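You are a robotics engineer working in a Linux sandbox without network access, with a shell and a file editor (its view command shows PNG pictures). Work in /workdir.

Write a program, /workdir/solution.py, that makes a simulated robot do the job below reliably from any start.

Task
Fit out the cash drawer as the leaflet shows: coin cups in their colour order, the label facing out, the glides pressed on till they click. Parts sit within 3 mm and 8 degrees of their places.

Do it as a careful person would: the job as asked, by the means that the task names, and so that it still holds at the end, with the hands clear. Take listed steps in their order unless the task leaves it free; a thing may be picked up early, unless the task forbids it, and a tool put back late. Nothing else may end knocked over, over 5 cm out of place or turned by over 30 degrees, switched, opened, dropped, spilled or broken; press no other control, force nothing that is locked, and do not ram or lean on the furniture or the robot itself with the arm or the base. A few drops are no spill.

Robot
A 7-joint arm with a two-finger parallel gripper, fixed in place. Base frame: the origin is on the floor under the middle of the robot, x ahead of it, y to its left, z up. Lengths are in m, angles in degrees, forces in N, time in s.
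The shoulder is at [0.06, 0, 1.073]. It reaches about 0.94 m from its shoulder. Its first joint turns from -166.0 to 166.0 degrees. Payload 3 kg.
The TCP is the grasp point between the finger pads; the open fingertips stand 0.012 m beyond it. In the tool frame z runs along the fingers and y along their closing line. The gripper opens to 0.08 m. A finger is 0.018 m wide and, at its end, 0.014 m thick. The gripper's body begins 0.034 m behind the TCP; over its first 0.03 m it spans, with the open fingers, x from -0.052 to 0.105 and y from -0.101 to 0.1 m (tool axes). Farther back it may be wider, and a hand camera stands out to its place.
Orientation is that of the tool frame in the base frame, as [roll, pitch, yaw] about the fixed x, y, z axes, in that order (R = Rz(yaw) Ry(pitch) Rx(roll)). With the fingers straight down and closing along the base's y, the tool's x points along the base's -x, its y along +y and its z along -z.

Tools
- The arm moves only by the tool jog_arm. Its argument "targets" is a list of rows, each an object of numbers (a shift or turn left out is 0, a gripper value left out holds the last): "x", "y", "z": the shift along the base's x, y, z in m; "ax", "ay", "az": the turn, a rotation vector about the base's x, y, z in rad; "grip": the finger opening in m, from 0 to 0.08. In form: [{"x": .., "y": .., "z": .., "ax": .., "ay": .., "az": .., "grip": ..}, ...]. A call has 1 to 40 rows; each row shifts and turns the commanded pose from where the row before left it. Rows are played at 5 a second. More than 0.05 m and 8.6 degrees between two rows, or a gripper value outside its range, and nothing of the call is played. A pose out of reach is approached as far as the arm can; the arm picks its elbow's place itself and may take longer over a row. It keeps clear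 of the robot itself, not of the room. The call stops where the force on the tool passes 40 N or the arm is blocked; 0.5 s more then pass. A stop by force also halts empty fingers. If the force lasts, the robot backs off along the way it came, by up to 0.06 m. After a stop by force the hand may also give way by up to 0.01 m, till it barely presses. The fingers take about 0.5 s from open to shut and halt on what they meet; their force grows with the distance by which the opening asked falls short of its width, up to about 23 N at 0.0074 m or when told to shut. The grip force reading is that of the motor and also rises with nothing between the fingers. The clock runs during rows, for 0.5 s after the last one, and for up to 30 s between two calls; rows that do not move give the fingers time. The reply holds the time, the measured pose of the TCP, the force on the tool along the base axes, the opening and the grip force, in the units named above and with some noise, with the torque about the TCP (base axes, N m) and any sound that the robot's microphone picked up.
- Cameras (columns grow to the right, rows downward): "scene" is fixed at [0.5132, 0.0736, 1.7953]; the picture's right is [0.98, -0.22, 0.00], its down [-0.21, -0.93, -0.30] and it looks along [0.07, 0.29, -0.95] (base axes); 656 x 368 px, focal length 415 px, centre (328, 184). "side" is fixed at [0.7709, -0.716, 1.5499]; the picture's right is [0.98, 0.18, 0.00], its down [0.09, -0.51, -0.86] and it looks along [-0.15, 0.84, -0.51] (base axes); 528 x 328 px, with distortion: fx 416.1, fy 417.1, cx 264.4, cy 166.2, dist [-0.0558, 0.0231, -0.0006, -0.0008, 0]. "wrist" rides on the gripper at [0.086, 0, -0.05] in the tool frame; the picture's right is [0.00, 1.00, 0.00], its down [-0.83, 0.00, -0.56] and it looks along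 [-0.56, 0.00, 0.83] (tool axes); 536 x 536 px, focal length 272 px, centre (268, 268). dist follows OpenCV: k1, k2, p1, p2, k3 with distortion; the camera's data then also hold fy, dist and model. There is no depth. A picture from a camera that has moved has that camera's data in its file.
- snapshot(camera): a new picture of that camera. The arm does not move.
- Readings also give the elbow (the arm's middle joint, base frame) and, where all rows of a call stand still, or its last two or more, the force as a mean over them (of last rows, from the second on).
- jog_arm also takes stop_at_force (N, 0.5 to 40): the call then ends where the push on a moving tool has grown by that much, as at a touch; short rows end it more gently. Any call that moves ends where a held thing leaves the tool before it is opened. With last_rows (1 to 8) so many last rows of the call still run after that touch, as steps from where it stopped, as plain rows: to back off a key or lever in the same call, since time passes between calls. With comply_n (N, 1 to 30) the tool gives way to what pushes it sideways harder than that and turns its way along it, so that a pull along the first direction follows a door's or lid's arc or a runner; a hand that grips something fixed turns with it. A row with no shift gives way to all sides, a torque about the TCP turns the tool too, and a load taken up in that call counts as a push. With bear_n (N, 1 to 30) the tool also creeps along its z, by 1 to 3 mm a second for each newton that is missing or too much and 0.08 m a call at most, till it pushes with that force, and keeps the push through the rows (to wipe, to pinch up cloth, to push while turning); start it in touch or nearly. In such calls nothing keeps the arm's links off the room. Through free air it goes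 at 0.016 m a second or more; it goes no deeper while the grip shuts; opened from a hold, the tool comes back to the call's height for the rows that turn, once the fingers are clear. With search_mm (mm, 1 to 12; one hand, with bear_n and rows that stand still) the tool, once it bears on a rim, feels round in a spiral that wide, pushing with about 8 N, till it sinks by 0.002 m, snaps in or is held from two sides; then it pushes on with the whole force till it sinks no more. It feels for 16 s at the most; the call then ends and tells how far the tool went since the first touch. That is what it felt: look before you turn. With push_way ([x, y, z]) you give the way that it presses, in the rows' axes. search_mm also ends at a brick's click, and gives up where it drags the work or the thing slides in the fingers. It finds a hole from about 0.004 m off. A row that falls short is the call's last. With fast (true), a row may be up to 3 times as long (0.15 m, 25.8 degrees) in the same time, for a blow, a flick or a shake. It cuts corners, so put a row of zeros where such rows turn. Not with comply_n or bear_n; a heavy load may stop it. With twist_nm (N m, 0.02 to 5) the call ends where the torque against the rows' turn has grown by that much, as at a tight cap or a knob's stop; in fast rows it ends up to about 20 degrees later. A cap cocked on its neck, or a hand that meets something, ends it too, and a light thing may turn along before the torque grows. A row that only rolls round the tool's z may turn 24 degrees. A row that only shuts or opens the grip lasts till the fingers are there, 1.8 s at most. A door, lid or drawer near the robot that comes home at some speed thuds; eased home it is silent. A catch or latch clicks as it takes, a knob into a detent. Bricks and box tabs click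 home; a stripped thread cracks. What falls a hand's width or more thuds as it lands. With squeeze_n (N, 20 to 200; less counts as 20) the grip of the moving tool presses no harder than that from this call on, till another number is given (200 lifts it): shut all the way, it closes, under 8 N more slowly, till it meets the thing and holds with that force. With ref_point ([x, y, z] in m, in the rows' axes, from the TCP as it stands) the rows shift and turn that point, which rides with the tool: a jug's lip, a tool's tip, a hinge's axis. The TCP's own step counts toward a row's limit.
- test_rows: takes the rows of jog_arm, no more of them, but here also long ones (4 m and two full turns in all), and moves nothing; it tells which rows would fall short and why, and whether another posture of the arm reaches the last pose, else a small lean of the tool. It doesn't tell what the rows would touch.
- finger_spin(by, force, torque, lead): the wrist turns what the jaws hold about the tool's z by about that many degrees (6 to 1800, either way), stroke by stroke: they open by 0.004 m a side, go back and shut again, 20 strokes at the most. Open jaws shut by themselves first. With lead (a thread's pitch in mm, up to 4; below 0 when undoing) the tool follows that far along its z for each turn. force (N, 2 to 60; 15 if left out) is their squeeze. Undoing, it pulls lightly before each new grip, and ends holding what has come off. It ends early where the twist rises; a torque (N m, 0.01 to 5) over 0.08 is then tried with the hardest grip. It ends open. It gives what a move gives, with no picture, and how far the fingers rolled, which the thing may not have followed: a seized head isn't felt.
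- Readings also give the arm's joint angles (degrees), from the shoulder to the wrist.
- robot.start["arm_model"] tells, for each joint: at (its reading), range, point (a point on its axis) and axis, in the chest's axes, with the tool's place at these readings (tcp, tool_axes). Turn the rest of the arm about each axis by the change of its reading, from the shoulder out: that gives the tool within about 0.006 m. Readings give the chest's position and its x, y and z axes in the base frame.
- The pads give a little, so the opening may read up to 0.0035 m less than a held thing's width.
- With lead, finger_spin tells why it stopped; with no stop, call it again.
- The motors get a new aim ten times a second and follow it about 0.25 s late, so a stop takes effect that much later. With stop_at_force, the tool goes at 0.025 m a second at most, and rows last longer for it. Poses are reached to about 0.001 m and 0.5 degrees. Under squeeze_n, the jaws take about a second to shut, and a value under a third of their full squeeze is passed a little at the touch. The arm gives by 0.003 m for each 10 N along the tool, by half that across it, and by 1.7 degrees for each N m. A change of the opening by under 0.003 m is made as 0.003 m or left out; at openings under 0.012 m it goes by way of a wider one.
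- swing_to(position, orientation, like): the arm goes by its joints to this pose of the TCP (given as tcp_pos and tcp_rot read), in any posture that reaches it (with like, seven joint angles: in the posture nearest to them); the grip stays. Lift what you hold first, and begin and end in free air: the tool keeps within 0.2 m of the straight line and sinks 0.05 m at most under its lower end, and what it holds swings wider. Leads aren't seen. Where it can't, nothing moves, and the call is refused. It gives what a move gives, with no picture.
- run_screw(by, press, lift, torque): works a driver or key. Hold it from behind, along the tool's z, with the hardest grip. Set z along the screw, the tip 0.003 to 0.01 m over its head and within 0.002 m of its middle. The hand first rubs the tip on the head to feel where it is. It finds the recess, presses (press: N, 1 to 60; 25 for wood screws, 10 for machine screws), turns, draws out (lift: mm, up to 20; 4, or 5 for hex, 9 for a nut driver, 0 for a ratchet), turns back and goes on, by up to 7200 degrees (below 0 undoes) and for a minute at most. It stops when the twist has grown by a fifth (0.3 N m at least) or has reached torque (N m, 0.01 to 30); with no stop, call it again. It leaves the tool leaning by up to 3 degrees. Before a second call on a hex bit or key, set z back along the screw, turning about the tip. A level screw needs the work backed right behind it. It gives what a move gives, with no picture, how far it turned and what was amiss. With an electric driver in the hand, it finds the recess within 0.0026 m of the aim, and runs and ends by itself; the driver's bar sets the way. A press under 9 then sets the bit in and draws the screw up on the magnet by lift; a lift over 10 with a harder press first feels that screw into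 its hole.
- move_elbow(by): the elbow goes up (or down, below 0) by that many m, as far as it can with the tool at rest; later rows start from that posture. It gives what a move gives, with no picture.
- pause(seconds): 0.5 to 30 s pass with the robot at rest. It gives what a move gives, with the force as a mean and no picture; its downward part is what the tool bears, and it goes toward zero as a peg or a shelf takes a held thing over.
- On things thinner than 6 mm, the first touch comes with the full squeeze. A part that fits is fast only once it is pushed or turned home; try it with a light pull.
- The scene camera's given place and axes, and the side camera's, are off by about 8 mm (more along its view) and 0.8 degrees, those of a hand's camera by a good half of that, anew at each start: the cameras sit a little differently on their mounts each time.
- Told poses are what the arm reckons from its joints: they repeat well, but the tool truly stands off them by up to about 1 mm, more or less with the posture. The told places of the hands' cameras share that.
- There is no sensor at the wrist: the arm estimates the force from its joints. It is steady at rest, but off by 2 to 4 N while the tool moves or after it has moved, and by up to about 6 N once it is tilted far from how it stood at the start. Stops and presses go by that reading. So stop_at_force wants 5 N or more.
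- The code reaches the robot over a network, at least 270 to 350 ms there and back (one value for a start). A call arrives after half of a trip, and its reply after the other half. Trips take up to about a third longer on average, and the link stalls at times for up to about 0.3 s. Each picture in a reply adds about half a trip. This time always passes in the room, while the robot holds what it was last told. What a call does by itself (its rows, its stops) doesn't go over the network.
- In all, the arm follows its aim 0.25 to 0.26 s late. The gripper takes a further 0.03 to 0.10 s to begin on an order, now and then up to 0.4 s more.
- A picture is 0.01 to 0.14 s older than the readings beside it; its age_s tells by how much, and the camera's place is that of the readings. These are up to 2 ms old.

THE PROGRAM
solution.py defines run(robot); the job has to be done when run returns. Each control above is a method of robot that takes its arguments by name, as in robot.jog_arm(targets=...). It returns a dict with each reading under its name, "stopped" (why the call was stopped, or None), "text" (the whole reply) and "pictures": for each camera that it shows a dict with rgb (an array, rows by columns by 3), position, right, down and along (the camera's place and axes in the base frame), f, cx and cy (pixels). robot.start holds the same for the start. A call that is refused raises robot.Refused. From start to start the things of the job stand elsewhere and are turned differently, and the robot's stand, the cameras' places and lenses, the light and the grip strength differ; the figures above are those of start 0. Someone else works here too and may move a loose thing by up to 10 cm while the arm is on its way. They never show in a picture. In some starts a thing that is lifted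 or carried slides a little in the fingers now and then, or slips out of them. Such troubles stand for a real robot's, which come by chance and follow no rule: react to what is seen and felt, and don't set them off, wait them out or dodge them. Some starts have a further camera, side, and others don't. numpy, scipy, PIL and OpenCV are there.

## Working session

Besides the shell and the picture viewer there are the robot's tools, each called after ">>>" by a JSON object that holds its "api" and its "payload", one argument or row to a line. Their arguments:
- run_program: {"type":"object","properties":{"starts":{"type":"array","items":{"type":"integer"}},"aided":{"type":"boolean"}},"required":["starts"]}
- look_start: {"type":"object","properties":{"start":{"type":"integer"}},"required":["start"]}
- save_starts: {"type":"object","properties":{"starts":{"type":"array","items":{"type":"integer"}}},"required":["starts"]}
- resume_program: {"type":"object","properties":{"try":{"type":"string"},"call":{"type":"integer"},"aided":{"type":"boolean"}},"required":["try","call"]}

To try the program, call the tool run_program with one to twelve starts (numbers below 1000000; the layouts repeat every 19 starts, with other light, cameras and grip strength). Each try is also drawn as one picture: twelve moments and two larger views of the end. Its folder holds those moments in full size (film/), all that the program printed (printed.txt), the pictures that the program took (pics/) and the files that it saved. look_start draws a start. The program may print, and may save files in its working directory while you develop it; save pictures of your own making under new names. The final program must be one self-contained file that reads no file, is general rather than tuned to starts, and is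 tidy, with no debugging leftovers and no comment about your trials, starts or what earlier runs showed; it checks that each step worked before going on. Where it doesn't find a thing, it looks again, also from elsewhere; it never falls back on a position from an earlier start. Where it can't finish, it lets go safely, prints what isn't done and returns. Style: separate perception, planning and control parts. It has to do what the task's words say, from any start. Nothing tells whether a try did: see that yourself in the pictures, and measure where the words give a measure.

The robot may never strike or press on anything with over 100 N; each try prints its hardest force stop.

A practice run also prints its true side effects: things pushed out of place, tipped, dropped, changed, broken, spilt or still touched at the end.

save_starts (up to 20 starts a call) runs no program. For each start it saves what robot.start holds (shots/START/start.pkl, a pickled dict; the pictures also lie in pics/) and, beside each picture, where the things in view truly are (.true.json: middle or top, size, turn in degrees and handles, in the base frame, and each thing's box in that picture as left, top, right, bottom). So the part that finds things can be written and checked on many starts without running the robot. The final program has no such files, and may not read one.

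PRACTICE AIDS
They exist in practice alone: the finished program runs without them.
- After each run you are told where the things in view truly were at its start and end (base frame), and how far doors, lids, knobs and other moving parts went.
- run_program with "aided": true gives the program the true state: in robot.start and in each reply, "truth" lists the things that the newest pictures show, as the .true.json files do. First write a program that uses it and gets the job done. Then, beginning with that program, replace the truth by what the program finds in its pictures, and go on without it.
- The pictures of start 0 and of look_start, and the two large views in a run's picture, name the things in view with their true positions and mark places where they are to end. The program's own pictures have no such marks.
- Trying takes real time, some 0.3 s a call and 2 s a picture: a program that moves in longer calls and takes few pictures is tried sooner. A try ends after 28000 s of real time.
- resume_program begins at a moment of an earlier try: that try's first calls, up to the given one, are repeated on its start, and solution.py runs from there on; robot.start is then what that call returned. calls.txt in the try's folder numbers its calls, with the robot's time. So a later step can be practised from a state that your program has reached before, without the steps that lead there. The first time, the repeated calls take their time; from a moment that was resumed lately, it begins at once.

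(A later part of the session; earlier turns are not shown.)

```bash
cd /workdir && ls -la . src dev runs && cat src/00_head.py src/10_geometry.py src/20_shapes.py src/30_pictures.py
```

```text
.:
total 44
drwxr-xr-x  9 agent agent 4096 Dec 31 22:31 .
drwxr-xr-x 22 root  root  4096 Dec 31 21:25 ..
drwxr-xr-x  2 agent agent 4096 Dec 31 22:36 dev
drwxr-xr-x  2 agent agent 4096 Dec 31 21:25 pics
drwxr-xr-x 15 agent agent 4096 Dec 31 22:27 runs
drwxr-xr-x 21 agent agent 4096 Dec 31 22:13 shots
-rw-r--r--  1 agent agent 3857 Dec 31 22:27 solution.py
drwxr-xr-x  2 agent agent 4096 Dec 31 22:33 src
drwxr-xr-x  3 agent agent 4096 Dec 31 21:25 start0
drwxr-xr-x  2 agent agent 4096 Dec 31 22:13 view

dev:
total 104
drwxr-xr-x 2 agent agent  4096 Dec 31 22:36 .
drwxr-xr-x 9 agent agent  4096 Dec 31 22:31 ..
-rw-r--r-- 1 agent agent 16873 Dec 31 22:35 _all.py
-rw-r--r-- 1 agent agent   819 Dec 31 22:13 a1.py
-rw-r--r-- 1 agent agent   781 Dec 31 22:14 a2.py
-rw-r--r-- 1 agent agent   952 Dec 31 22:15 a3.py
-rw-r--r-- 1 agent agent  2195 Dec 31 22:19 ba.py
-rw-r--r-- 1 agent agent  2359 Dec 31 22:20 geo.py
-rw-r--r-- 1 agent agent   176 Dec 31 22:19 he0.npy
-rw-r--r-- 1 agent agent  4658 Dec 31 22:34 lib.py
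-rw-r--r-- 1 agent agent   594 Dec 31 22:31 m1.py
-rw-r--r-- 1 agent agent  3036 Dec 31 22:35 m2.py
-rw-r--r-- 1 agent agent  4441 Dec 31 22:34 md0.pkl
-rw-r--r-- 1 agent agent  4340 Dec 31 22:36 md1.0.pkl
-rw-r--r-- 1 agent agent  4340 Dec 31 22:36 md2.2.pkl
-rw-r--r-- 1 agent agent   714 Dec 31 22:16 mont.py
-rw-r--r-- 1 agent agent  1036 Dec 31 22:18 sh.py
-rw-r--r-- 1 agent agent  2090 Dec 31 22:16 xlib.py

runs:
total 60
drwxr-xr-x 15 agent agent 4096 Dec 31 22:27 .
drwxr-xr-x  9 agent agent 4096 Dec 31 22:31 ..
drwxr-xr-x  3 agent agent 4096 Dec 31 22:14 002_start2
drwxr-xr-x  4 agent agent 4096 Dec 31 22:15 003_start0
drwxr-xr-x  4 agent agent 4096 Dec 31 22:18 004_start0
drwxr-xr-x  4 agent agent 4096 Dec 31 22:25 005_start0
drwxr-xr-x  4 agent agent 4096 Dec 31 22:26 006_start0
drwxr-xr-x  4 agent agent 4096 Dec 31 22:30 007_start1
drwxr-xr-x  4 agent agent 4096 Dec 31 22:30 007_start2
drwxr-xr-x  4 agent agent 4096 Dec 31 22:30 007_start3
drwxr-xr-x  4 agent agent 4096 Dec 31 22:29 007_start4
drwxr-xr-x  4 agent agent 4096 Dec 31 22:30 007_start5
drwxr-xr-x  4 agent agent 4096 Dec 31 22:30 007_start6
drwxr-xr-x  4 agent agent 4096 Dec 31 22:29 007_start7
drwxr-xr-x  4 agent agent 4096 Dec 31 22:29 007_start8

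src:
total 36
drwxr-xr-x 2 agent agent 4096 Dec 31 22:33 .
drwxr-xr-x 9 agent agent 4096 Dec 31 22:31 ..
-rw-r--r-- 1 agent agent  495 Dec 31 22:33 00_head.py
-rw-r--r-- 1 agent agent 6260 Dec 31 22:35 10_geometry.py
-rw-r--r-- 1 agent agent  718 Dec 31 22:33 20_shapes.py
-rw-r--r-- 1 agent agent 9392 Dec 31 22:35 30_pictures.py
"""Fits out the cash drawer as its leaflet shows.

The program has four parts: the shapes of the things, perception (finding those shapes in
pictures), planning (grasps that the arm can reach and that touch nothing) and control (the arm
and the steps of the job).
"""

import itertools
import math

import cv2
import numpy as np
from scipy.ndimage import map_coordinates
from scipy.optimize import least_squares
from scipy.spatial import ConvexHull
from scipy.spatial.transform import Rotation

# ----------------------------------------------------------------------------
# Geometry helpers.  Lengths are in mm, angles in degrees, poses are 4x4.
# ----------------------------------------------------------------------------

X, Y, Z = np.eye(3)


def pose(position=(0, 0, 0), turn=(0, 0, 0)):
    """A pose from a position and a rotation vector."""
    T = np.eye(4)
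    T[:3, :3] = cv2.Rodrigues(np.radians(np.asarray(turn, float)))[0]
    T[:3, 3] = position
    return T


def upright(x, y, z, yaw=0.0):
    return pose((x, y, z), (0, 0, yaw))


def offset(six):
    return pose(six[:3], six[3:6])


def inverse(T):
    out = np.eye(4)
    out[:3, :3] = T[:3, :3].T
    out[:3, 3] = -T[:3, :3].T @ T[:3, 3]
    return out


def apply(T, points):
    return np.asarray(points, float) @ T[:3, :3].T + T[:3, 3]


def turn_of(R):
    """The rotation vector of a rotation matrix or pose."""
    return Rotation.from_matrix(R[:3, :3]).as_rotvec(degrees=True)


def yaw_of(T):
    return math.degrees(math.atan2(T[1, 0], T[0, 0]))


def tilt_of(T):
    return math.degrees(math.acos(np.clip(T[2, 2], -1, 1)))


def wrap(angle, period=360.0):
    return (angle + period / 2) % period - period / 2


def unit(v):
    v = np.asarray(v, float)
    return v / np.maximum(np.linalg.norm(v, axis=-1, keepdims=True), 1e-12)


def shifted(T, by):
    out = T.copy()
    out[:3, 3] += by
    return out


def grid(*axes):
    """All combinations of the values on the axes, one a row."""
    return np.stack(np.meshgrid(*axes, indexing="ij"), -1).reshape(-1, len(axes)).astype(float)


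def span(half, step):
    n = int(round(half / step))
    return np.arange(-n, n + 1) * step


class Shape:
    """A rigid thing as a camera sees it: edges, round flanks, and solids that hide them.

    An edge's light is 1 where its left side is the brighter one, -1 where its right side is,
    and 0 where either may be.
    """

    def __init__(self, spacing=2.0):
        self.spacing = spacing
        self.points = np.zeros((0, 3))
        self.tangents = np.zeros((0, 3))
        self.lights = np.zeros(0)
        self.flanks = []
        self.solids = []
        self.margin = 0.7

    def _add(self, points, tangents, light):
        self.lights = np.r_[self.lights, np.full(len(points), light)]
        self.points = np.vstack([self.points, points])
        self.tangents = np.vstack([self.tangents, unit(tangents)])
        return self

    def _stations(self, length):
        n = max(2, int(length / self.spacing))
        return (np.arange(n)[:, None] + 0.5) / n

    def line(self, a, b, light=0):
        a, b = np.array(a, float), np.array(b, float)
        s = self._stations(np.linalg.norm(b - a))
        return self._add(a + s * (b - a), np.tile(b - a, (len(s), 1)), light)

    def path(self, corners, light=0, closed=False):
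        for a, b in zip(corners, list(corners[1:]) + ([corners[0]] if closed else [])):
            self.line(a, b, light)
        return self

    def ring(self, centre, radius, light=0, axes=(X, Y), arc=(0, 360)):
        n = max(int(abs(arc[1] - arc[0]) / 24), int(np.radians(abs(arc[1] - arc[0])) * radius / self.spacing))
        a = np.radians(arc[0] + (arc[1] - arc[0]) * (np.arange(n)[:, None] + 0.5) / n)
        return self._add(centre + radius * (np.cos(a) * axes[0] + np.sin(a) * axes[1]),
                         np.cos(a) * axes[1] - np.sin(a) * axes[0], light)

    def flank(self, a, b, radius, light=0, radius_b=None):
        """The two outlines of a cylinder or cone from a to b; light is 1 if it is brighter than the ground."""
        self.flanks.append((np.array(a, float), np.array(b, float), radius, radius_b or radius, light))
        return self

    def hull(self, corners):
        self.solids.append(np.unique(ConvexHull(corners).equations.round(6), axis=0))
        return self

    def block(self, low, high):
        return self.hull(grid(*zip(low, high)))

    def rod(self, a, b, radius):
        a, b = np.array(a, float), np.array(b, float)
        side = np.linalg.svd((b - a)[None])[2][1:]
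        turn = np.radians(np.arange(0, 360, 30))
        rim = radius * np.c_[np.cos(turn), np.sin(turn)] @ side
        return self.hull(np.vstack([a + rim, b + rim]))

    def box(self, low, high):
        """A solid block with all its edges."""
        corners = grid(*zip(low, high))
        for i, j in itertools.combinations(range(8), 2):
            if np.count_nonzero(corners[i] != corners[j]) == 1:
                self.line(corners[i], corners[j])
        return self.block(low, high)

    def hides(self, points, eye, margin=-0.3):
        """Which points have one of the solids, grown by margin, between them and the eye."""
        hidden = np.zeros(len(points), bool)
        for planes in self.solids:
            at_point = points @ planes[:, :3].T + planes[:, 3] - margin
            at_eye = planes[:, :3] @ eye + planes[:, 3] - margin
            cross = at_point / np.where(at_point == at_eye, 1e-9, at_point - at_eye)
            enter = np.where(at_point > 0, np.where(at_eye > 0, 2, cross), 0).max(1)
            leave = np.where((at_point <= 0) & (at_eye > 0), cross, 1).min(1)
            hidden |= enter < leave
        return hidden

    def outline(self, eye):
        """Points, tangents and lights of all that shows from the eye."""
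        points, tangents, lights = [self.points], [self.tangents], [self.lights]
        for a, b, ra, rb, light in self.flanks:
            axis = unit(b - a)
            across = (eye - a) - axis * ((eye - a) @ axis)
            cos = max(ra, rb) / max(np.linalg.norm(across), 1e-6)
            s = self._stations(np.linalg.norm(b - a))
            for side in (-1, 1) if cos < 0.8 else ():
                out = cos * unit(across) + side * math.sqrt(1 - cos ** 2) * np.cross(axis, unit(across))
                start, run = a + ra * out, b - a + (rb - ra) * out
                points.append(start + s * run)
                tangents.append(np.tile(unit(run), (len(s), 1)))
                lights.append(np.full(len(s), side * light))
        points, tangents, lights = np.vstack(points), np.vstack(tangents), np.concatenate(lights)
        shown = ~self.hides(points, eye)
        return points[shown], tangents[shown], lights[shown]
# ----------------------------------------------------------------------------
# The shapes of the things
# ----------------------------------------------------------------------------

def finger_shape(opening):
    """The two fingers, in the tool frame."""
    shape, gap = Shape(), opening / 2
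    shape.margin = 0.0
    for side in (-1, 1):
        shape.block((-10, side * (gap - 0.3), -10), (10, side * (gap + 14.5), 12))
        shape.hull(np.vstack([grid((-10.5, 10.5), side * (gap + np.array([5, 15.5])), [-6]),
                              grid((-12, 12), side * (gap + np.array([13, 27])), [-24]),
                              grid((-12, 12), side * (gap + np.array([13, 29])), [-40])]))
    return shape
# ----------------------------------------------------------------------------
# Perception: pictures, and fitting shapes to their edges
# ----------------------------------------------------------------------------

GAMMA = 1.0


class Picture:
    """A camera picture with its pose and, for the hand camera, the hand that shows in it."""

    def __init__(self, data, tool=None, opening=None):
        self.rgb = np.asarray(data["rgb"])
        self.size = np.array(self.rgb.shape[1::-1])
        u, _, vt = np.linalg.svd(np.c_[data["right"], data["down"], data["along"]])
        self.told = np.eye(4)
        self.told[:3, :3] = u @ vt
        self.told[:3, 3] = 1000 * np.asarray(data["position"])
        self.camera = self.told
        self.focal = np.array([data["f"], data.get("fy", data["f"])])
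        self.centre = np.array([data["cx"], data["cy"]]) - 0.5
        self.distortion = data.get("dist")
        self.tool, self.opening = tool, opening
        self.blockers = [] if tool is None else [(finger_shape(opening), tool)]
        self.tone = np.sqrt(self.rgb.astype(np.float32) + 8) * 16
        self.linear = (self.rgb.astype(np.float32) + 8) ** GAMMA
        self._gradients = {}

    def mounted(self, correction):
        """Applies the correction of the camera's mount."""
        self.camera = self.told @ correction
        return self

    @property
    def eye(self):
        return self.camera[:3, 3]

    def pixels(self, local):
        """Pixels of points given in the camera's frame."""
        n = local[..., :2] / np.maximum(local[..., 2:], 1e-3)
        if self.distortion is not None:
            r2 = np.minimum((n ** 2).sum(-1, keepdims=True), 1.5)
            n = n * (1 + self.distortion[0] * r2 + self.distortion[1] * r2 ** 2)
        return n * self.focal + self.centre

    def project(self, points):
        return self.pixels(apply(inverse(self.camera), points))

    def rays(self, pixels):
        n = (np.asarray(pixels, float) - self.centre) / self.focal
        return np.concatenate([n, np.ones_like(n[..., :1])], -1) @ self.camera[:3, :3].T

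    def on_level(self, pixels, z):
        """Where the rays through the pixels meet the level z."""
        rays = self.rays(pixels)
        return self.eye + rays * (z - self.eye[2]) / np.minimum(rays[..., 2:], -1e-6)

    def inside(self, pixels, border=5):
        return ((pixels > border) & (pixels < self.size - 1 - border)).all(-1)

    def shows(self, points, others=()):
        """Which points lie in the picture with neither the hand nor the other things before them."""
        shown = self.inside(self.project(points))
        for shape, T in itertools.chain(self.blockers, others):
            back = inverse(T)
            shown[shown] = ~shape.hides(apply(back, points[shown]), apply(back, self.eye), shape.margin)
        return shown

    def colours(self, points):
        """The colours at points of the base frame."""
        px = self.project(points).astype(np.float32).reshape(-1, points.shape[-2], 2)
        return cv2.remap(self.rgb, px, None, cv2.INTER_LINEAR).reshape(points.shape).astype(np.float32)

    def gradients(self, blur):
        """Products of the colour gradients (xx, xy, yy), and the gradient of brightness."""
        if blur not in self._gradients:
            smooth = cv2.GaussianBlur(self.tone, (0, 0), blur)
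            gx, gy = (cv2.Sobel(smooth, cv2.CV_32F, *d) / 8 for d in ((1, 0), (0, 1)))
            self._gradients[blur] = (np.dstack([(a * b).mean(2) for a, b in ((gx, gx), (gx, gy), (gy, gy))]),
                                     np.dstack([gx.mean(2), gy.mean(2)]))
        return self._gradients[blur]

    def contrast(self, pixels, normals, lights, blur):
        """From 0 to 1: how clearly an edge with these normals and lights passes through the pixels."""
        px = pixels.astype(np.float32).reshape(-1, pixels.shape[-2], 2)
        g, slope = (cv2.remap(m, px, None, cv2.INTER_LINEAR).reshape(pixels.shape[:-1] + (-1,))
                    for m in self.gradients(blur))
        nx, ny = normals[..., 0], normals[..., 1]
        across = g[..., 0] * nx * nx + 2 * g[..., 1] * nx * ny + g[..., 2] * ny * ny
        clear = np.sqrt(np.maximum(across - 2 * (g[..., 0] + g[..., 2] - across), 0))
        clear = np.where(lights * (slope[..., 0] * nx + slope[..., 1] * ny) < 0, 0.1 * clear, clear)
        return clear / (clear + 6.0 / (0.8 + blur))

    def edges_near(self, pixels, normals, lights, reach):
        """For each pixel, the distance along its normal to the edge that stands out, and its strength."""
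        steps = span(reach + 1.5, 0.5)
        along = normals[:, ::-1] * (1, -1)
        px = (pixels[:, None, None] + steps[:, None, None] * normals[:, None, None]
              + span(2, 1)[:, None] * along[:, None, None])
        samples = cv2.remap(self.linear, px.astype(np.float32).reshape(len(px), -1, 2), None,
                            cv2.INTER_CUBIC, borderMode=cv2.BORDER_REPLICATE)
        profile = samples.reshape(len(px), len(steps), -1, 3).mean(2)
        change = (profile[:, 4:] - profile[:, :-4] + profile[:, 3:-1] - profile[:, 1:-3]) / 3
        slope, steps = np.sqrt((change ** 2).mean(2)), steps[3:-3]
        left, mid, right = slope[:, :-2], slope[:, 1:-1], slope[:, 2:]
        level = np.maximum(profile[:, 3:-3].mean(2), 1.0)
        merit = np.where((mid >= left) & (mid > right), mid, 0) * 8 / GAMMA * level ** (0.5 / GAMMA - 1)
        merit[lights[:, None] * change[:, 1:-1].sum(2) < 0] = 0
        best = (np.sqrt(merit) * np.exp(-0.5 * (steps / (0.8 * reach)) ** 2)).argmax(1)
        left, mid, right, merit = (a[np.arange(len(px)), best] for a in (left, mid, right, merit))
        fine = 0.25 * (left - right) / np.minimum(left - 2 * mid + right, -1e-6)
        return steps[best] + np.clip(fine, -0.25, 0.25), merit


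class Sighting:
    """The part of a shape's outline that shows in a picture when the shape stands at a pose."""

    def __init__(self, picture, shape, T, others=()):
        self.picture = picture
        points, tangents, lights = shape.outline(apply(inverse(T), picture.eye))
        self.total = len(points)
        shown = picture.shows(apply(T, points), others)
        self.points, self.tangents, self.lights = points[shown], tangents[shown], lights[shown]

    def image(self, T):
        """Pixels and their normals for a pose, or for a stack of poses, in the base frame."""
        local = inverse(self.picture.camera) @ T
        R, t = np.swapaxes(local[..., :3, :3], -1, -2), local[..., None, :3, 3]
        pixels = self.picture.pixels(self.points @ R + t)
        run = self.picture.pixels((self.points + 0.1 * self.tangents) @ R + t) - pixels
        return pixels, unit(run[..., ::-1] * (1, -1))

    def scores(self, poses, blur):
        """Mean edge contrast along the outline for each pose."""
        if len(self.points) == 0:
            return np.zeros(len(poses))
        chunks = np.array_split(poses, 1 + len(poses) * len(self.points) // 200000)
        return np.concatenate([self.picture.contrast(*self.image(c), self.lights, blur).mean(1) for c in chunks])

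    def match(self, T, reach):
        """Pairs the outline with the nearest edges of the picture."""
        self.pixels, self.normals = self.image(T)
        self.distance, self.strength = np.zeros(0), np.zeros(0)
        if len(self.points):
            self.distance, self.strength = self.picture.edges_near(self.pixels, self.normals, self.lights, reach)
        self.weight = np.clip((self.strength - 1.0) / 4.0, 0, 1)
        return self

    def misfit(self, T):
        pixels = self.picture.pixels(apply(inverse(self.picture.camera) @ T, self.points))
        return ((pixels - self.pixels) * self.normals).sum(1) - self.distance


class Fit:
    """What a fit found: its parameters, their spread, and the share of the outline that was seen."""

    def __init__(self, x, spread, support, count):
        self.x, self.spread, self.support, self.count = x, spread, support, count


def fit_edges(views, placement, prior, start=None, reaches=(4, 2.5, 2)):
    """Finds the parameters that lay shapes on the pictures' edges.

    views are (picture, shape, hiding things); placement(x) gives one pose for each of them;
    prior is the spread that each parameter is expected to have about zero.
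    """
    prior = np.asarray(prior, float)
    x = np.zeros(len(prior)) if start is None else np.array(start, float)
    for reach in reaches:
        seen = [Sighting(p, shape, T, others).match(T, reach)
                for (p, shape, others), T in zip(views, placement(x))]

        def misfit(at):
            return np.concatenate([s.misfit(T) for s, T in zip(seen, placement(at))])

        trust = np.concatenate([s.weight for s in seen])
        error = misfit(x)
        J = np.stack([(misfit(x + 0.01 * e) - error) / 0.01 for e in np.eye(len(x))], 1)
        step = np.zeros(len(x))
        for scale in np.geomspace(reach / 2, reach / 4, 8):
            w = 2.0 * trust / (1 + ((error + J @ step) / scale) ** 2) ** 2
            H = J.T @ (J * w[:, None]) + np.diag(prior ** -2)
            step = -np.linalg.solve(H, J.T @ (w * error) + x / prior ** 2)
        x, error = x + step, error + J @ step
    good = (abs(error) < 1.0) & (trust > 0.2)
    return Fit(x, np.sqrt(np.diag(np.linalg.inv(H))), good.mean() if len(good) else 0.0, int(good.sum()))
```

```bash
cd /workdir && cat dev/lib.py dev/m2.py dev/xlib.py dev/sh.py dev/geo.py; cat solution.py | tail -80
```

```text
import glob, pickle, sys, os
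_src=''.join(open(f).read()+'\n\n' for f in sorted(glob.glob('/workdir/src/[0-9]*.py')))
open('/workdir/dev/_all.py','w').write(_src)
exec(compile(_src,'/workdir/dev/_all.py','exec'))
np.set_printoptions(suppress=True,linewidth=200,precision=2)
def tool_of(p):
    T=np.eye(4); T[:3,:3]=Rotation.from_euler('xyz',p['rot'],degrees=True).as_matrix(); T[:3,3]=1000*np.array(p['tcp']); return T
def load_shots(run):
    out=[]
    for p in pickle.load(open(run+'/shots.pkl','rb')):
        q=Picture(p,tool_of(p),p['opening']*1000); q.name=p['name']; q.O=p['O']*1000; q.truth=p.get('truth'); out.append(q)
    return out
def draw(pic,items,scale=3,crop=None,pad=25,flip=True,label=None):
    px=[]
    for it in items:
        s=Sighting(pic,*it); px.append(s.image(it[1])[0])
    if crop is None:
        a=np.vstack(px+[np.zeros((0,2))]); crop=(0,0,*pic.size) if len(a)==0 else (*np.maximum(a.min(0)-pad,0).astype(int),*np.minimum(a.max(0)+pad,pic.size).astype(int))
    if scale>20: scale=scale/max(crop[2]-crop[0],crop[3]-crop[1])
    im=cv2.resize(pic.rgb[crop[1]:crop[3],crop[0]:crop[2],::-1],None,fx=scale,fy=scale,interpolation=cv2.INTER_CUBIC)
    for a,c in zip(px,itertools.cycle([(0,0,255),(0,255,0),(255,0,255),(255,255,0)])):
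        for q in (a-crop[:2]+.5)*scale-.5: cv2.circle(im,tuple((q*16).round().astype(int)),13,c,-1,cv2.LINE_AA,4)
    if flip: im=np.ascontiguousarray(im[::-1,::-1])
    if label is not None: cv2.putText(im,str(label),(3,13),0,.45,(0,255,255),1)
    return im
def mont(ims,cols,out='/workdir/view/a.png'):
    h=max(i.shape[0] for i in ims); w=max(i.shape[1] for i in ims)
    ims=[cv2.copyMakeBorder(i,0,h-i.shape[0]+2,0,w-i.shape[1]+2,cv2.BORDER_CONSTANT) for i in ims]
    while len(ims)%cols: ims.append(np.zeros_like(ims[0]))
    cv2.imwrite(out,np.vstack([np.hstack(ims[r:r+cols]) for r in range(0,len(ims),cols)]))
def parametric(build,P,views,prior=2.0,reaches=(5,3,2,2),quiet=False,free=None,mount=None):
    """offline: fit named dimensions. build(dict)->Shape; views: (picture,T or func(P)->T,others).
    free=(mm,deg): per-view camera errors kept in picture.err; mount: dict with 'M' refined too"""
    from scipy.spatial import cKDTree
    names=list(P); x0=np.array([P[k] for k in names],float); x=x0.copy(); n=len(x); nv=len(views)
    for p,_,_ in views:
        if not hasattr(p,'err'): p.err=np.zeros(6)
    for reach in reaches:
        if mount is not None:
            for p,_,_ in views: p.camera=p.told@mount['M']@offset(p.err)
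        def outl(xx):
            d=dict(zip(names,xx)); return build(type('g',(),d)),d
        sh,d=outl(x); seen=[]; Ts=[]
        for p,T,o in views:
            TT=T(d) if callable(T) else T; Ts.append(TT); seen.append(Sighting(p,sh,TT,o).match(TT,reach))
        err=np.concatenate([-s.distance for s in seen]); tr=np.concatenate([s.weight for s in seen]); J=[]
        for e in np.eye(n):
            sh2,d2=outl(x+1e-3*e); col=[]; sh2.solids=[]
            for s,(p,T,o) in zip(seen,views):
                TT=T(d2) if callable(T) else T
                if not len(s.points): continue
                pts=sh2.outline(apply(inverse(TT),p.eye))[0]; dd,i=cKDTree(pts).query(s.points)
                col.append(np.where(dd<.02,((p.project(apply(TT,pts[i]))-s.pixels)*s.normals).sum(1)/1e-3,0))
            J.append(np.concatenate(col))
        J=np.array(J).T; pr=np.full(n,prior); cur=x-x0
        if free:
            B=np.zeros((len(err),6*nv+6)); k=0
            for j,(s,T) in enumerate(zip(seen,Ts)):
                c=s.picture.camera; m=len(s.points)
                for a,e in enumerate(np.eye(6)):
                    B[k:k+m,6*j+a]=B[k:k+m,6*nv+a]=(s.misfit(c@inverse(offset(.01*e))@inverse(c)@T)-s.misfit(T))/.01
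                k+=m
            J=np.c_[J,B]; pr=np.r_[pr,np.tile(np.repeat(free,3),nv),np.repeat(mount.get('sd',(3,.3)),3)]; cur=np.r_[cur,np.concatenate([p.err for p,_,_ in views]),np.zeros(6)]
        step=np.zeros(len(pr))
        for sc in np.geomspace(reach/2,reach/3,6):
            w=tr/(1+((err+J@step)/sc)**2)**2; H=J.T@(J*w[:,None])+np.diag(pr**-2.)
            step=-np.linalg.solve(H,J.T@(w*err)+cur/pr**2)
        x=x+step[:n]
        if free:
            for j,(p,_,_) in enumerate(views): p.err=p.err+step[n+6*j:n+6*j+6]
            mount['M']=mount['M']@offset(step[-6:])
    if mount is not None:
        for p,_,_ in views: p.camera=p.told@mount['M']@offset(p.err)
    sd=np.sqrt(np.diag(np.linalg.inv(H)))
    if not quiet: print(' '.join(f'{k}={a:.2f}'+(f'({b:.1f})' if b>.15 else '') for k,a,b in zip(names,x,sd)),'| med',np.median(abs(err[tr>.5])).round(2))
    return dict(zip(names,x))
import lib,sys
from lib import *
lib.GAMMA=float(sys.argv[1])
Sh=load_shots('runs/004_start0'); mount={'M':pose((-0.28,-3.91,6.84),(0.01,0.21,-0.35))}
D=upright(614.31,458.76,740,-45)@upright(0,-1,0)
def build(g):
    s=Shape(2.513); top=53; h=g.h
    s.line((-140,g.vf,top),(72,g.vf,top),1).line((100,g.vf,top),(148,g.vf,top),1)
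    s.line((-140,-h,top),(140,-h,top),-1).line((-140,h,top),(140,h,top),1).line((-140,g.vro,top),(140,g.vro,top),-1)
    for k in (-1,1):
        s.line((k*g.fl,-97,g.zfl),(k*g.fl,98,g.zfl),k).line((k*g.ui,-97,top),(k*g.ui,97,top),-k).line((k*g.fe,-120,top),(k*g.fe,-102,top),k)
        s.ring((k*g.su,g.sv,g.sz),g.sri,-1).flank((k*g.su,g.sv,16),(k*g.su,g.sv,33),g.sro).rod((k*32,-128.6,14),(k*32,-128.6,35.5),6.5)
        for v in (g.tv0,g.tv1): s.flank((k*g.tu,v,54),(k*g.tu,v,59),g.tr)
        for u in (g.n0,g.n1): s.flank((k*u,g.nv,14),(k*u,g.nv,36),g.nr)
        for j in (-1,1):
            s.line((k*g.gsu,g.gv+j*g.gi,10),(k*g.gsu,g.gv+j*g.gi,42),j*k)
    for u in (-g.gu,0,g.gu):
        for j in (-1,1):
            for k in (-1,1): s.line((u+j*g.gi,k*g.gd,10),(u+j*g.gi,k*g.gd,42),-j*k)
    s.path([(g.m0,g.p0,top),(g.pl,g.p0,top),(g.pl,g.p1,top),(g.pr,g.p1,top),(g.pr,g.p0,top),(g.m1,g.p0,top)],1)
    for m in (g.m0,g.m1): s.line((m,g.vf,35),(m,g.vf,52))
    s.line((-140,g.vf,g.zb),(140,g.vf,g.zb),1)
    for j in (-1,1):
        for w in (g.ho,g.hi): s.line((g.hu+j*w,g.hv,19),(g.hu+j*w,g.hv,41))
    s.line((g.hu-26,g.hv,g.hb),(g.hu+26,g.hv,g.hb)).line((g.hu-21,g.hv,g.hb1),(g.hu+21,g.hv,g.hb1))
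    s.block((-152,-121.5,3),(152,-100.5,52.5)).block((-163,-100,49),(-144,102,51.5)).block((144,-100,49),(163,102,51.5)).block((-145,100.5,3),(145,102,52))
    for u,v,l in ((g.du,g.dv,99),(g.du-g.dp,g.dv,99),(g.du-2*g.dp,g.dv,99),(g.du-3*g.dp,g.dv1,142)):
        for j in (-1,1): s.line((u+j*g.dt,v-l+1,g.dz),(u+j*g.dt,v+l-1,g.dz),j).line((u,v+j*l,20),(u,v+j*l,48))
        s.block((u-.7,v-l+.3,5),(u+.7,v+l-.3,48.5))
    s.box((g.lu-g.lw,g.lv-1,17),(g.lu+g.lw,g.lv+1,g.lz))
    s.box((g.ku-g.kw,g.kv-g.kd,17),(g.ku+g.kw,g.kv+g.kd,g.kz)).box((g.ku-g.tw,g.kv-g.td,g.kz),(g.ku+g.tw,g.kv+g.td,g.kt))
    return s
P=dict(ox=0,oy=0,zfl=52.8,vf=-122.3,h=99.7,vro=103,fl=164.3,ui=143.3,fe=152.3,m0=83.3,m1=96,pl=74.5,pr=105,p0=-118.3,p1=-104,zb=3,su=32,sv=-128.6,sz=37.2,sri=3,sro=6.8,
 tu=155.1,tv0=-77,tv1=83,tr=2.4,n0=36,n1=108,nv=84,nr=3,gi=1.25,gsu=138,gv=-47.1,gu=72,gd=95,hu=-90.5,ho=28.5,hi=22,hv=-126.5,hb=14,hb1=17,
 du=-212.4,dp=40,dv=-55.2,dv1=-53.3,dz=49,dt=1,lu=-110,lw=25,lv=-195.3,lz=43,ku=110,kv=-195.1,kw=15,kd=7,kz=35,tw=7.7,td=2,kt=49)
ids=[0,9,11,12,13,14,15,16,17,18,19,20,21,23,27,28,30,34,35,36,37,38,39,40,41,42,43,44,45,46,48]
V=[(Sh[i],lambda d:D@upright(d['ox'],d['oy'],0),()) for i in ids]
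P=parametric(build,P,V,free=(.35,.04),mount=mount,reaches=(5,4,3,2,2))
M=mount['M']; D=D@upright(P['ox'],P['oy'],0); print(M[:3,3],turn_of(M),D[:3,3]); pickle.dump((M,D,P,{i:Sh[i].err for i in ids}),open(f'dev/md{sys.argv[1]}.pkl','wb'))
print(np.std([Sh[i].err for i in ids],0))
import numpy as np, pickle
from scipy.spatial.transform import Rotation as Rot
C=np.sqrt(.5)
S=np.array([[C,C,0],[-C,C,0],[0,0,1]])
def ori(phi,pitch=0):
    a=np.radians(phi); l=np.array([np.cos(a),np.sin(a),0]); z=np.array([0,0,-1.]); x=-l
    R=np.c_[x,np.cross(z,x),z]
    return S@R@Rot.from_euler('y',pitch,degrees=True).as_matrix()
class X:
    def __init__(s,robot,O):
        s.robot=robot; s.r=robot.start; s.O=np.array(O,float); s.shots=[]
        R=S.T@Rot.from_euler('xyz',s.r['tcp_rot'],degrees=True).as_matrix()
        s.phi=np.degrees(np.arctan2(-R[1,0],-R[0,0])); s.phi=(s.phi+60)%360-60
    def pos(s): return S.T@(np.array(s.r['tcp_pos'])-s.O)
    def seg(s,p,R,step=.04,**kw):
        r=s.r; p0=np.array(r['tcp_pos']); R0=Rot.from_euler('xyz',r['tcp_rot'],degrees=True)
        d=s.O+S@np.array(p)-p0; w=(Rot.from_matrix(R)*R0.inv()).as_rotvec()
        n=min(40,int(max(1,np.ceil(np.linalg.norm(d)/step),np.ceil(np.degrees(np.linalg.norm(w))/8))))
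        rows=[dict(x=d[0]/n,y=d[1]/n,z=d[2]/n,ax=w[0]/n,ay=w[1]/n,az=w[2]/n)]*n
        s.r=s.robot.jog_arm(targets=rows,**kw)
        if s.r['stopped']: print('STOP',s.r['stopped'])
    def go(s,p,phi,pitch=0,**kw):
        if abs(phi-s.phi)>150: s.seg(s.pos(),ori((phi+s.phi)/2,0))
        s.seg(p,ori(phi,pitch),**kw); s.phi=phi
    def grip(s,g,**kw):
        s.r=s.robot.jog_arm(targets=[dict(grip=g)],**kw)
    def snap(s,name,cam='wrist'):
        s.r=s.robot.pause(seconds=.5)
        r=s.robot.snapshot(camera=cam); p=dict(r['pictures'][cam]); p['name']=name; p['tcp']=s.r['tcp_pos']; p['rot']=s.r['tcp_rot']; p['O']=s.O; p['truth']=r.get('truth'); p['q']=s.r['joint angles']; p['opening']=s.r['opening']
        s.shots.append(p); print(len(s.shots)-1,name,s.pos().round(4),s.r['tcp_rot'],s.r['joint angles'])
        return p
    def look(s,name,p,phi,pitch=0):
        s.go(p,phi,pitch); return s.snap(name)
    def save(s): pickle.dump(s.shots,open('shots.pkl','wb'))
def origin(robot):
    T=robot.start['truth']
    c=np.array([t['centre'] for t in T if t['name']=='drawer pull'][0]); c[2]=0
    return c
import sys, cv2, numpy as np, pickle
# sh.py run cols scale idx[:x0,y0,x1,y1]...   (crop in raw pixels; shown turned by 180 degrees unless -n)
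a=sys.argv[1:]; flip=True
if a[0]=='-n': flip=False; a=a[1:]
S=pickle.load(open(f'{a[0]}/shots.pkl','rb')); cols,sc=int(a[1]),float(a[2]); ims=[]
for f in a[3:]:
    crop=None
    if ':' in f: f,c=f.split(':'); crop=[int(x) for x in c.split(',')]
    im=S[int(f)]['rgb'][:,:,::-1]
    if crop: im=im[crop[1]:crop[3],crop[0]:crop[2]]
    im=cv2.resize(im,None,fx=sc,fy=sc,interpolation=cv2.INTER_CUBIC if sc>=1 else cv2.INTER_AREA)
    if flip: im=im[::-1,::-1]
    im=np.ascontiguousarray(im); cv2.putText(im,f+' '+str(S[int(f)].get('name','')),(4,14),0,.5,(0,255,255),1); ims.append(im)
h=max(i.shape[0] for i in ims); w=max(i.shape[1] for i in ims)
ims=[cv2.copyMakeBorder(i,0,h-i.shape[0],0,w-i.shape[1],cv2.BORDER_CONSTANT) for i in ims]
while len(ims)%cols: ims.append(np.zeros_like(ims[0]))
cv2.imwrite('view/a.png',np.vstack([np.hstack(ims[r:r+cols]) for r in range(0,len(ims),cols)]))
import pickle, numpy as np, cv2
from scipy.spatial.transform import Rotation as Rot
C=np.sqrt(.5); S=np.array([[C,C,0],[-C,C,0],[0,0,1]])
def load(run,he):
    Sh=pickle.load(open(run+'/shots.pkl','rb'))
    for p in Sh:
        R=np.c_[p['right'],p['down'],p['along']]; U,_,V=np.linalg.svd(R); R=S.T@U@V
        p['t0']=S.T@(p['position']-p['O']); p['R0']=R
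        p['t']=p['t0']+R@he[:3]; p['R']=R@Rot.from_rotvec(he[3:6]).as_matrix()
    return Sh
def proj(p,P):
    c=(np.asarray(P)-p['t'])@p['R']; return c[...,:2]/c[...,2:]*272+267.5
def ortho(p,o,a,b,w,h,s):
    "plane through o (mm) with axes a (right), b (up), w x h mm, s px per mm; grid ticks each 10 mm"
    o=np.array(o,float);a=np.array(a,float);b=np.array(b,float)
    X,Y=np.meshgrid((np.arange(int(w*s))+.5)/s,h-(np.arange(int(h*s))+.5)/s)
    uv=proj(p,(o+X[...,None]*a+Y[...,None]*b)/1000).astype(np.float32)
    im=cv2.remap(p['rgb'][:,:,::-1].copy(),uv[...,0],uv[...,1],cv2.INTER_CUBIC)
    a0,b0=o@a,o@b
    for x in np.arange(np.ceil(a0/10)*10,a0+w,10):
        px=int((x-a0)*s); cv2.putText(im,str(int(x)),(px-10,10),0,.35,(0,255,255),1)
        for y in np.arange(np.ceil(b0/10)*10,b0+h,10): cv2.circle(im,(px,int((h-(y-b0))*s)),1,(0,0,255),-1)
    for y in np.arange(np.ceil(b0/10)*10,b0+h,10): cv2.putText(im,str(int(y)),(0,int((h-(y-b0))*s)+4),0,.35,(0,255,255),1)
    return im
def grid(ims,cols,out='view/a.png'):
    h=max(i.shape[0] for i in ims); w=max(i.shape[1] for i in ims)
    ims=[cv2.copyMakeBorder(i,0,h-i.shape[0]+2,0,w-i.shape[1]+2,cv2.BORDER_CONSTANT) for i in ims]
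    while len(ims)%cols: ims.append(np.zeros_like(ims[0]))
    cv2.imwrite(out,np.vstack([np.hstack(ims[r:r+cols]) for r in range(0,len(ims),cols)]))
def sweep(Sh,ids,u0,v0,w,h,zs):
    "height at which a patch agrees best between views"
    out=[]
    for z in zs:
        X,Y=np.meshgrid(np.arange(u0,u0+w,.25),np.arange(v0,v0+h,.25)); G=[]
        for i in ids:
            uv=proj(Sh[i],np.dstack([X,Y,X*0+z])/1000).astype(np.float32)
            g=cv2.remap(Sh[i]['rgb'].astype(np.float32).mean(2),uv[...,0],uv[...,1],cv2.INTER_LINEAR)
            g=cv2.GaussianBlur(g,(0,0),1.5)-cv2.GaussianBlur(g,(0,0),6); G.append((g/np.linalg.norm(g)).ravel())
        G=np.array(G); out.append(((G@G.T).sum()-len(G))/(len(G)*(len(G)-1)))
    k=int(np.argmax(out)); return round(zs[k],2),round(out[k],2)
import numpy as np, pickle
from scipy.spatial.transform import Rotation as Rot
C=np.sqrt(.5)
S=np.array([[C,C,0],[-C,C,0],[0,0,1]])
def ori(phi,pitch=0):
    a=np.radians(phi); l=np.array([np.cos(a),np.sin(a),0]); z=np.array([0,0,-1.]); x=-l
    R=np.c_[x,np.cross(z,x),z]
    return S@R@Rot.from_euler('y',pitch,degrees=True).as_matrix()
class X:
    def __init__(s,robot,O):
        s.robot=robot; s.r=robot.start; s.O=np.array(O,float); s.shots=[]
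        R=S.T@Rot.from_euler('xyz',s.r['tcp_rot'],degrees=True).as_matrix()
        s.phi=np.degrees(np.arctan2(-R[1,0],-R[0,0])); s.phi=(s.phi+60)%360-60
    def pos(s): return S.T@(np.array(s.r['tcp_pos'])-s.O)
    def seg(s,p,R,step=.04,**kw):
        r=s.r; p0=np.array(r['tcp_pos']); R0=Rot.from_euler('xyz',r['tcp_rot'],degrees=True)
        d=s.O+S@np.array(p)-p0; w=(Rot.from_matrix(R)*R0.inv()).as_rotvec()
        n=min(40,int(max(1,np.ceil(np.linalg.norm(d)/step),np.ceil(np.degrees(np.linalg.norm(w))/8))))
        rows=[dict(x=d[0]/n,y=d[1]/n,z=d[2]/n,ax=w[0]/n,ay=w[1]/n,az=w[2]/n)]*n
        s.r=s.robot.jog_arm(targets=rows,**kw)
        if s.r['stopped']: print('STOP',s.r['stopped'])
    def go(s,p,phi,pitch=0,**kw):
        if abs(phi-s.phi)>150: s.seg(s.pos(),ori((phi+s.phi)/2,0))
        s.seg(p,ori(phi,pitch),**kw); s.phi=phi
    def grip(s,g,**kw):
        s.r=s.robot.jog_arm(targets=[dict(grip=g)],**kw)
    def snap(s,name,cam='wrist'):
        s.r=s.robot.pause(seconds=.5)
        r=s.robot.snapshot(camera=cam); p=dict(r['pictures'][cam]); p['name']=name; p['tcp']=s.r['tcp_pos']; p['rot']=s.r['tcp_rot']; p['O']=s.O; p['truth']=r.get('truth'); p['q']=s.r['joint angles']; p['opening']=s.r['opening']
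        s.shots.append(p); print(len(s.shots)-1,name,s.pos().round(4),s.r['tcp_rot'],s.r['joint angles'])
        return p
    def look(s,name,p,phi,pitch=0):
        s.go(p,phi,pitch); return s.snap(name)
    def save(s): pickle.dump(s.shots,open('shots.pkl','wb'))
def origin(robot):
    T=robot.start['truth']
    c=np.array([t['centre'] for t in T if t['name']=='drawer pull'][0]); c[2]=0
    return c
def run(robot):
    x=X(robot,origin(robot))
    def things(name,cam='wrist'):
        x.r=robot.pause(seconds=.5)
        T=robot.snapshot(camera=cam)['truth']
        return [(S.T@(np.array(t['centre'])-x.O),t['yaw']+45,t['tilt']) for t in T if t['name']==name]
    def rel(tag,name):
        T=things(name)
        if not T: print(tag,name,'unseen',x.r['opening']); return
        p,yaw,tilt=min(T,key=lambda t:np.linalg.norm(t[0]-x.pos()))
        d=ori(x.phi).T@S@(p-x.pos())*1000
        print(tag,name,'tool',*['%.1f'%a for a in d],'yaw',round(yaw-x.phi),'tilt',tilt,'op',x.r['opening'],x.r['finger_force'],'t',x.r['clock'],[l for l in x.r['text'].split('\n') if 'sound' in l])
    def trip(name,p,phi,z,dest,dphi):
        x.go([p[0],p[1],.88],phi); x.go([p[0],p[1],z],phi,step=.01,stop_at_force=10)
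        x.grip(0); rel('grip',name)
        x.go([p[0],p[1],.86],phi,step=.015); rel('lift',name)
        x.go([dest[0],dest[1],.86],phi+dphi,step=.02); rel('there',name)
        x.go([p[0],p[1],.86],phi,step=.02); rel('back',name)
        x.go([p[0],p[1],z+.001],phi,step=.01,stop_at_force=10); x.grip(.025)
        x.go([p[0],p[1],.88],phi)
    x.grip(.025)
    x.go([0,.1,1.0],90)
    trip('cross divider',(-.212,.146),90,.787,(0.0,.2),0)
    trip('long divider',(-.332,.148),90,.787,(0.0,.15),-90)
    for name in ('red coin cup','blue coin cup'):
        x.go([.2,.1,.95],90)
        T=things(name); p,yaw,_=T[0]; print('seen',name,p.round(3),yaw)
        phi=(yaw+90)%180
        x.go([p[0],p[1],.88],phi); T=things(name)
        if T: p,yaw,_=T[0]; print('seen',name,p.round(3),yaw); phi=(yaw+90)%180
        trip(name,p,phi,.801,(0,.13),0)
    trip('drawer lock',(.110,.006),0,.791,(.09,.09),0)
    trip('cash label',(-.110,.006),0,.786,(-.09,.08),0)
```

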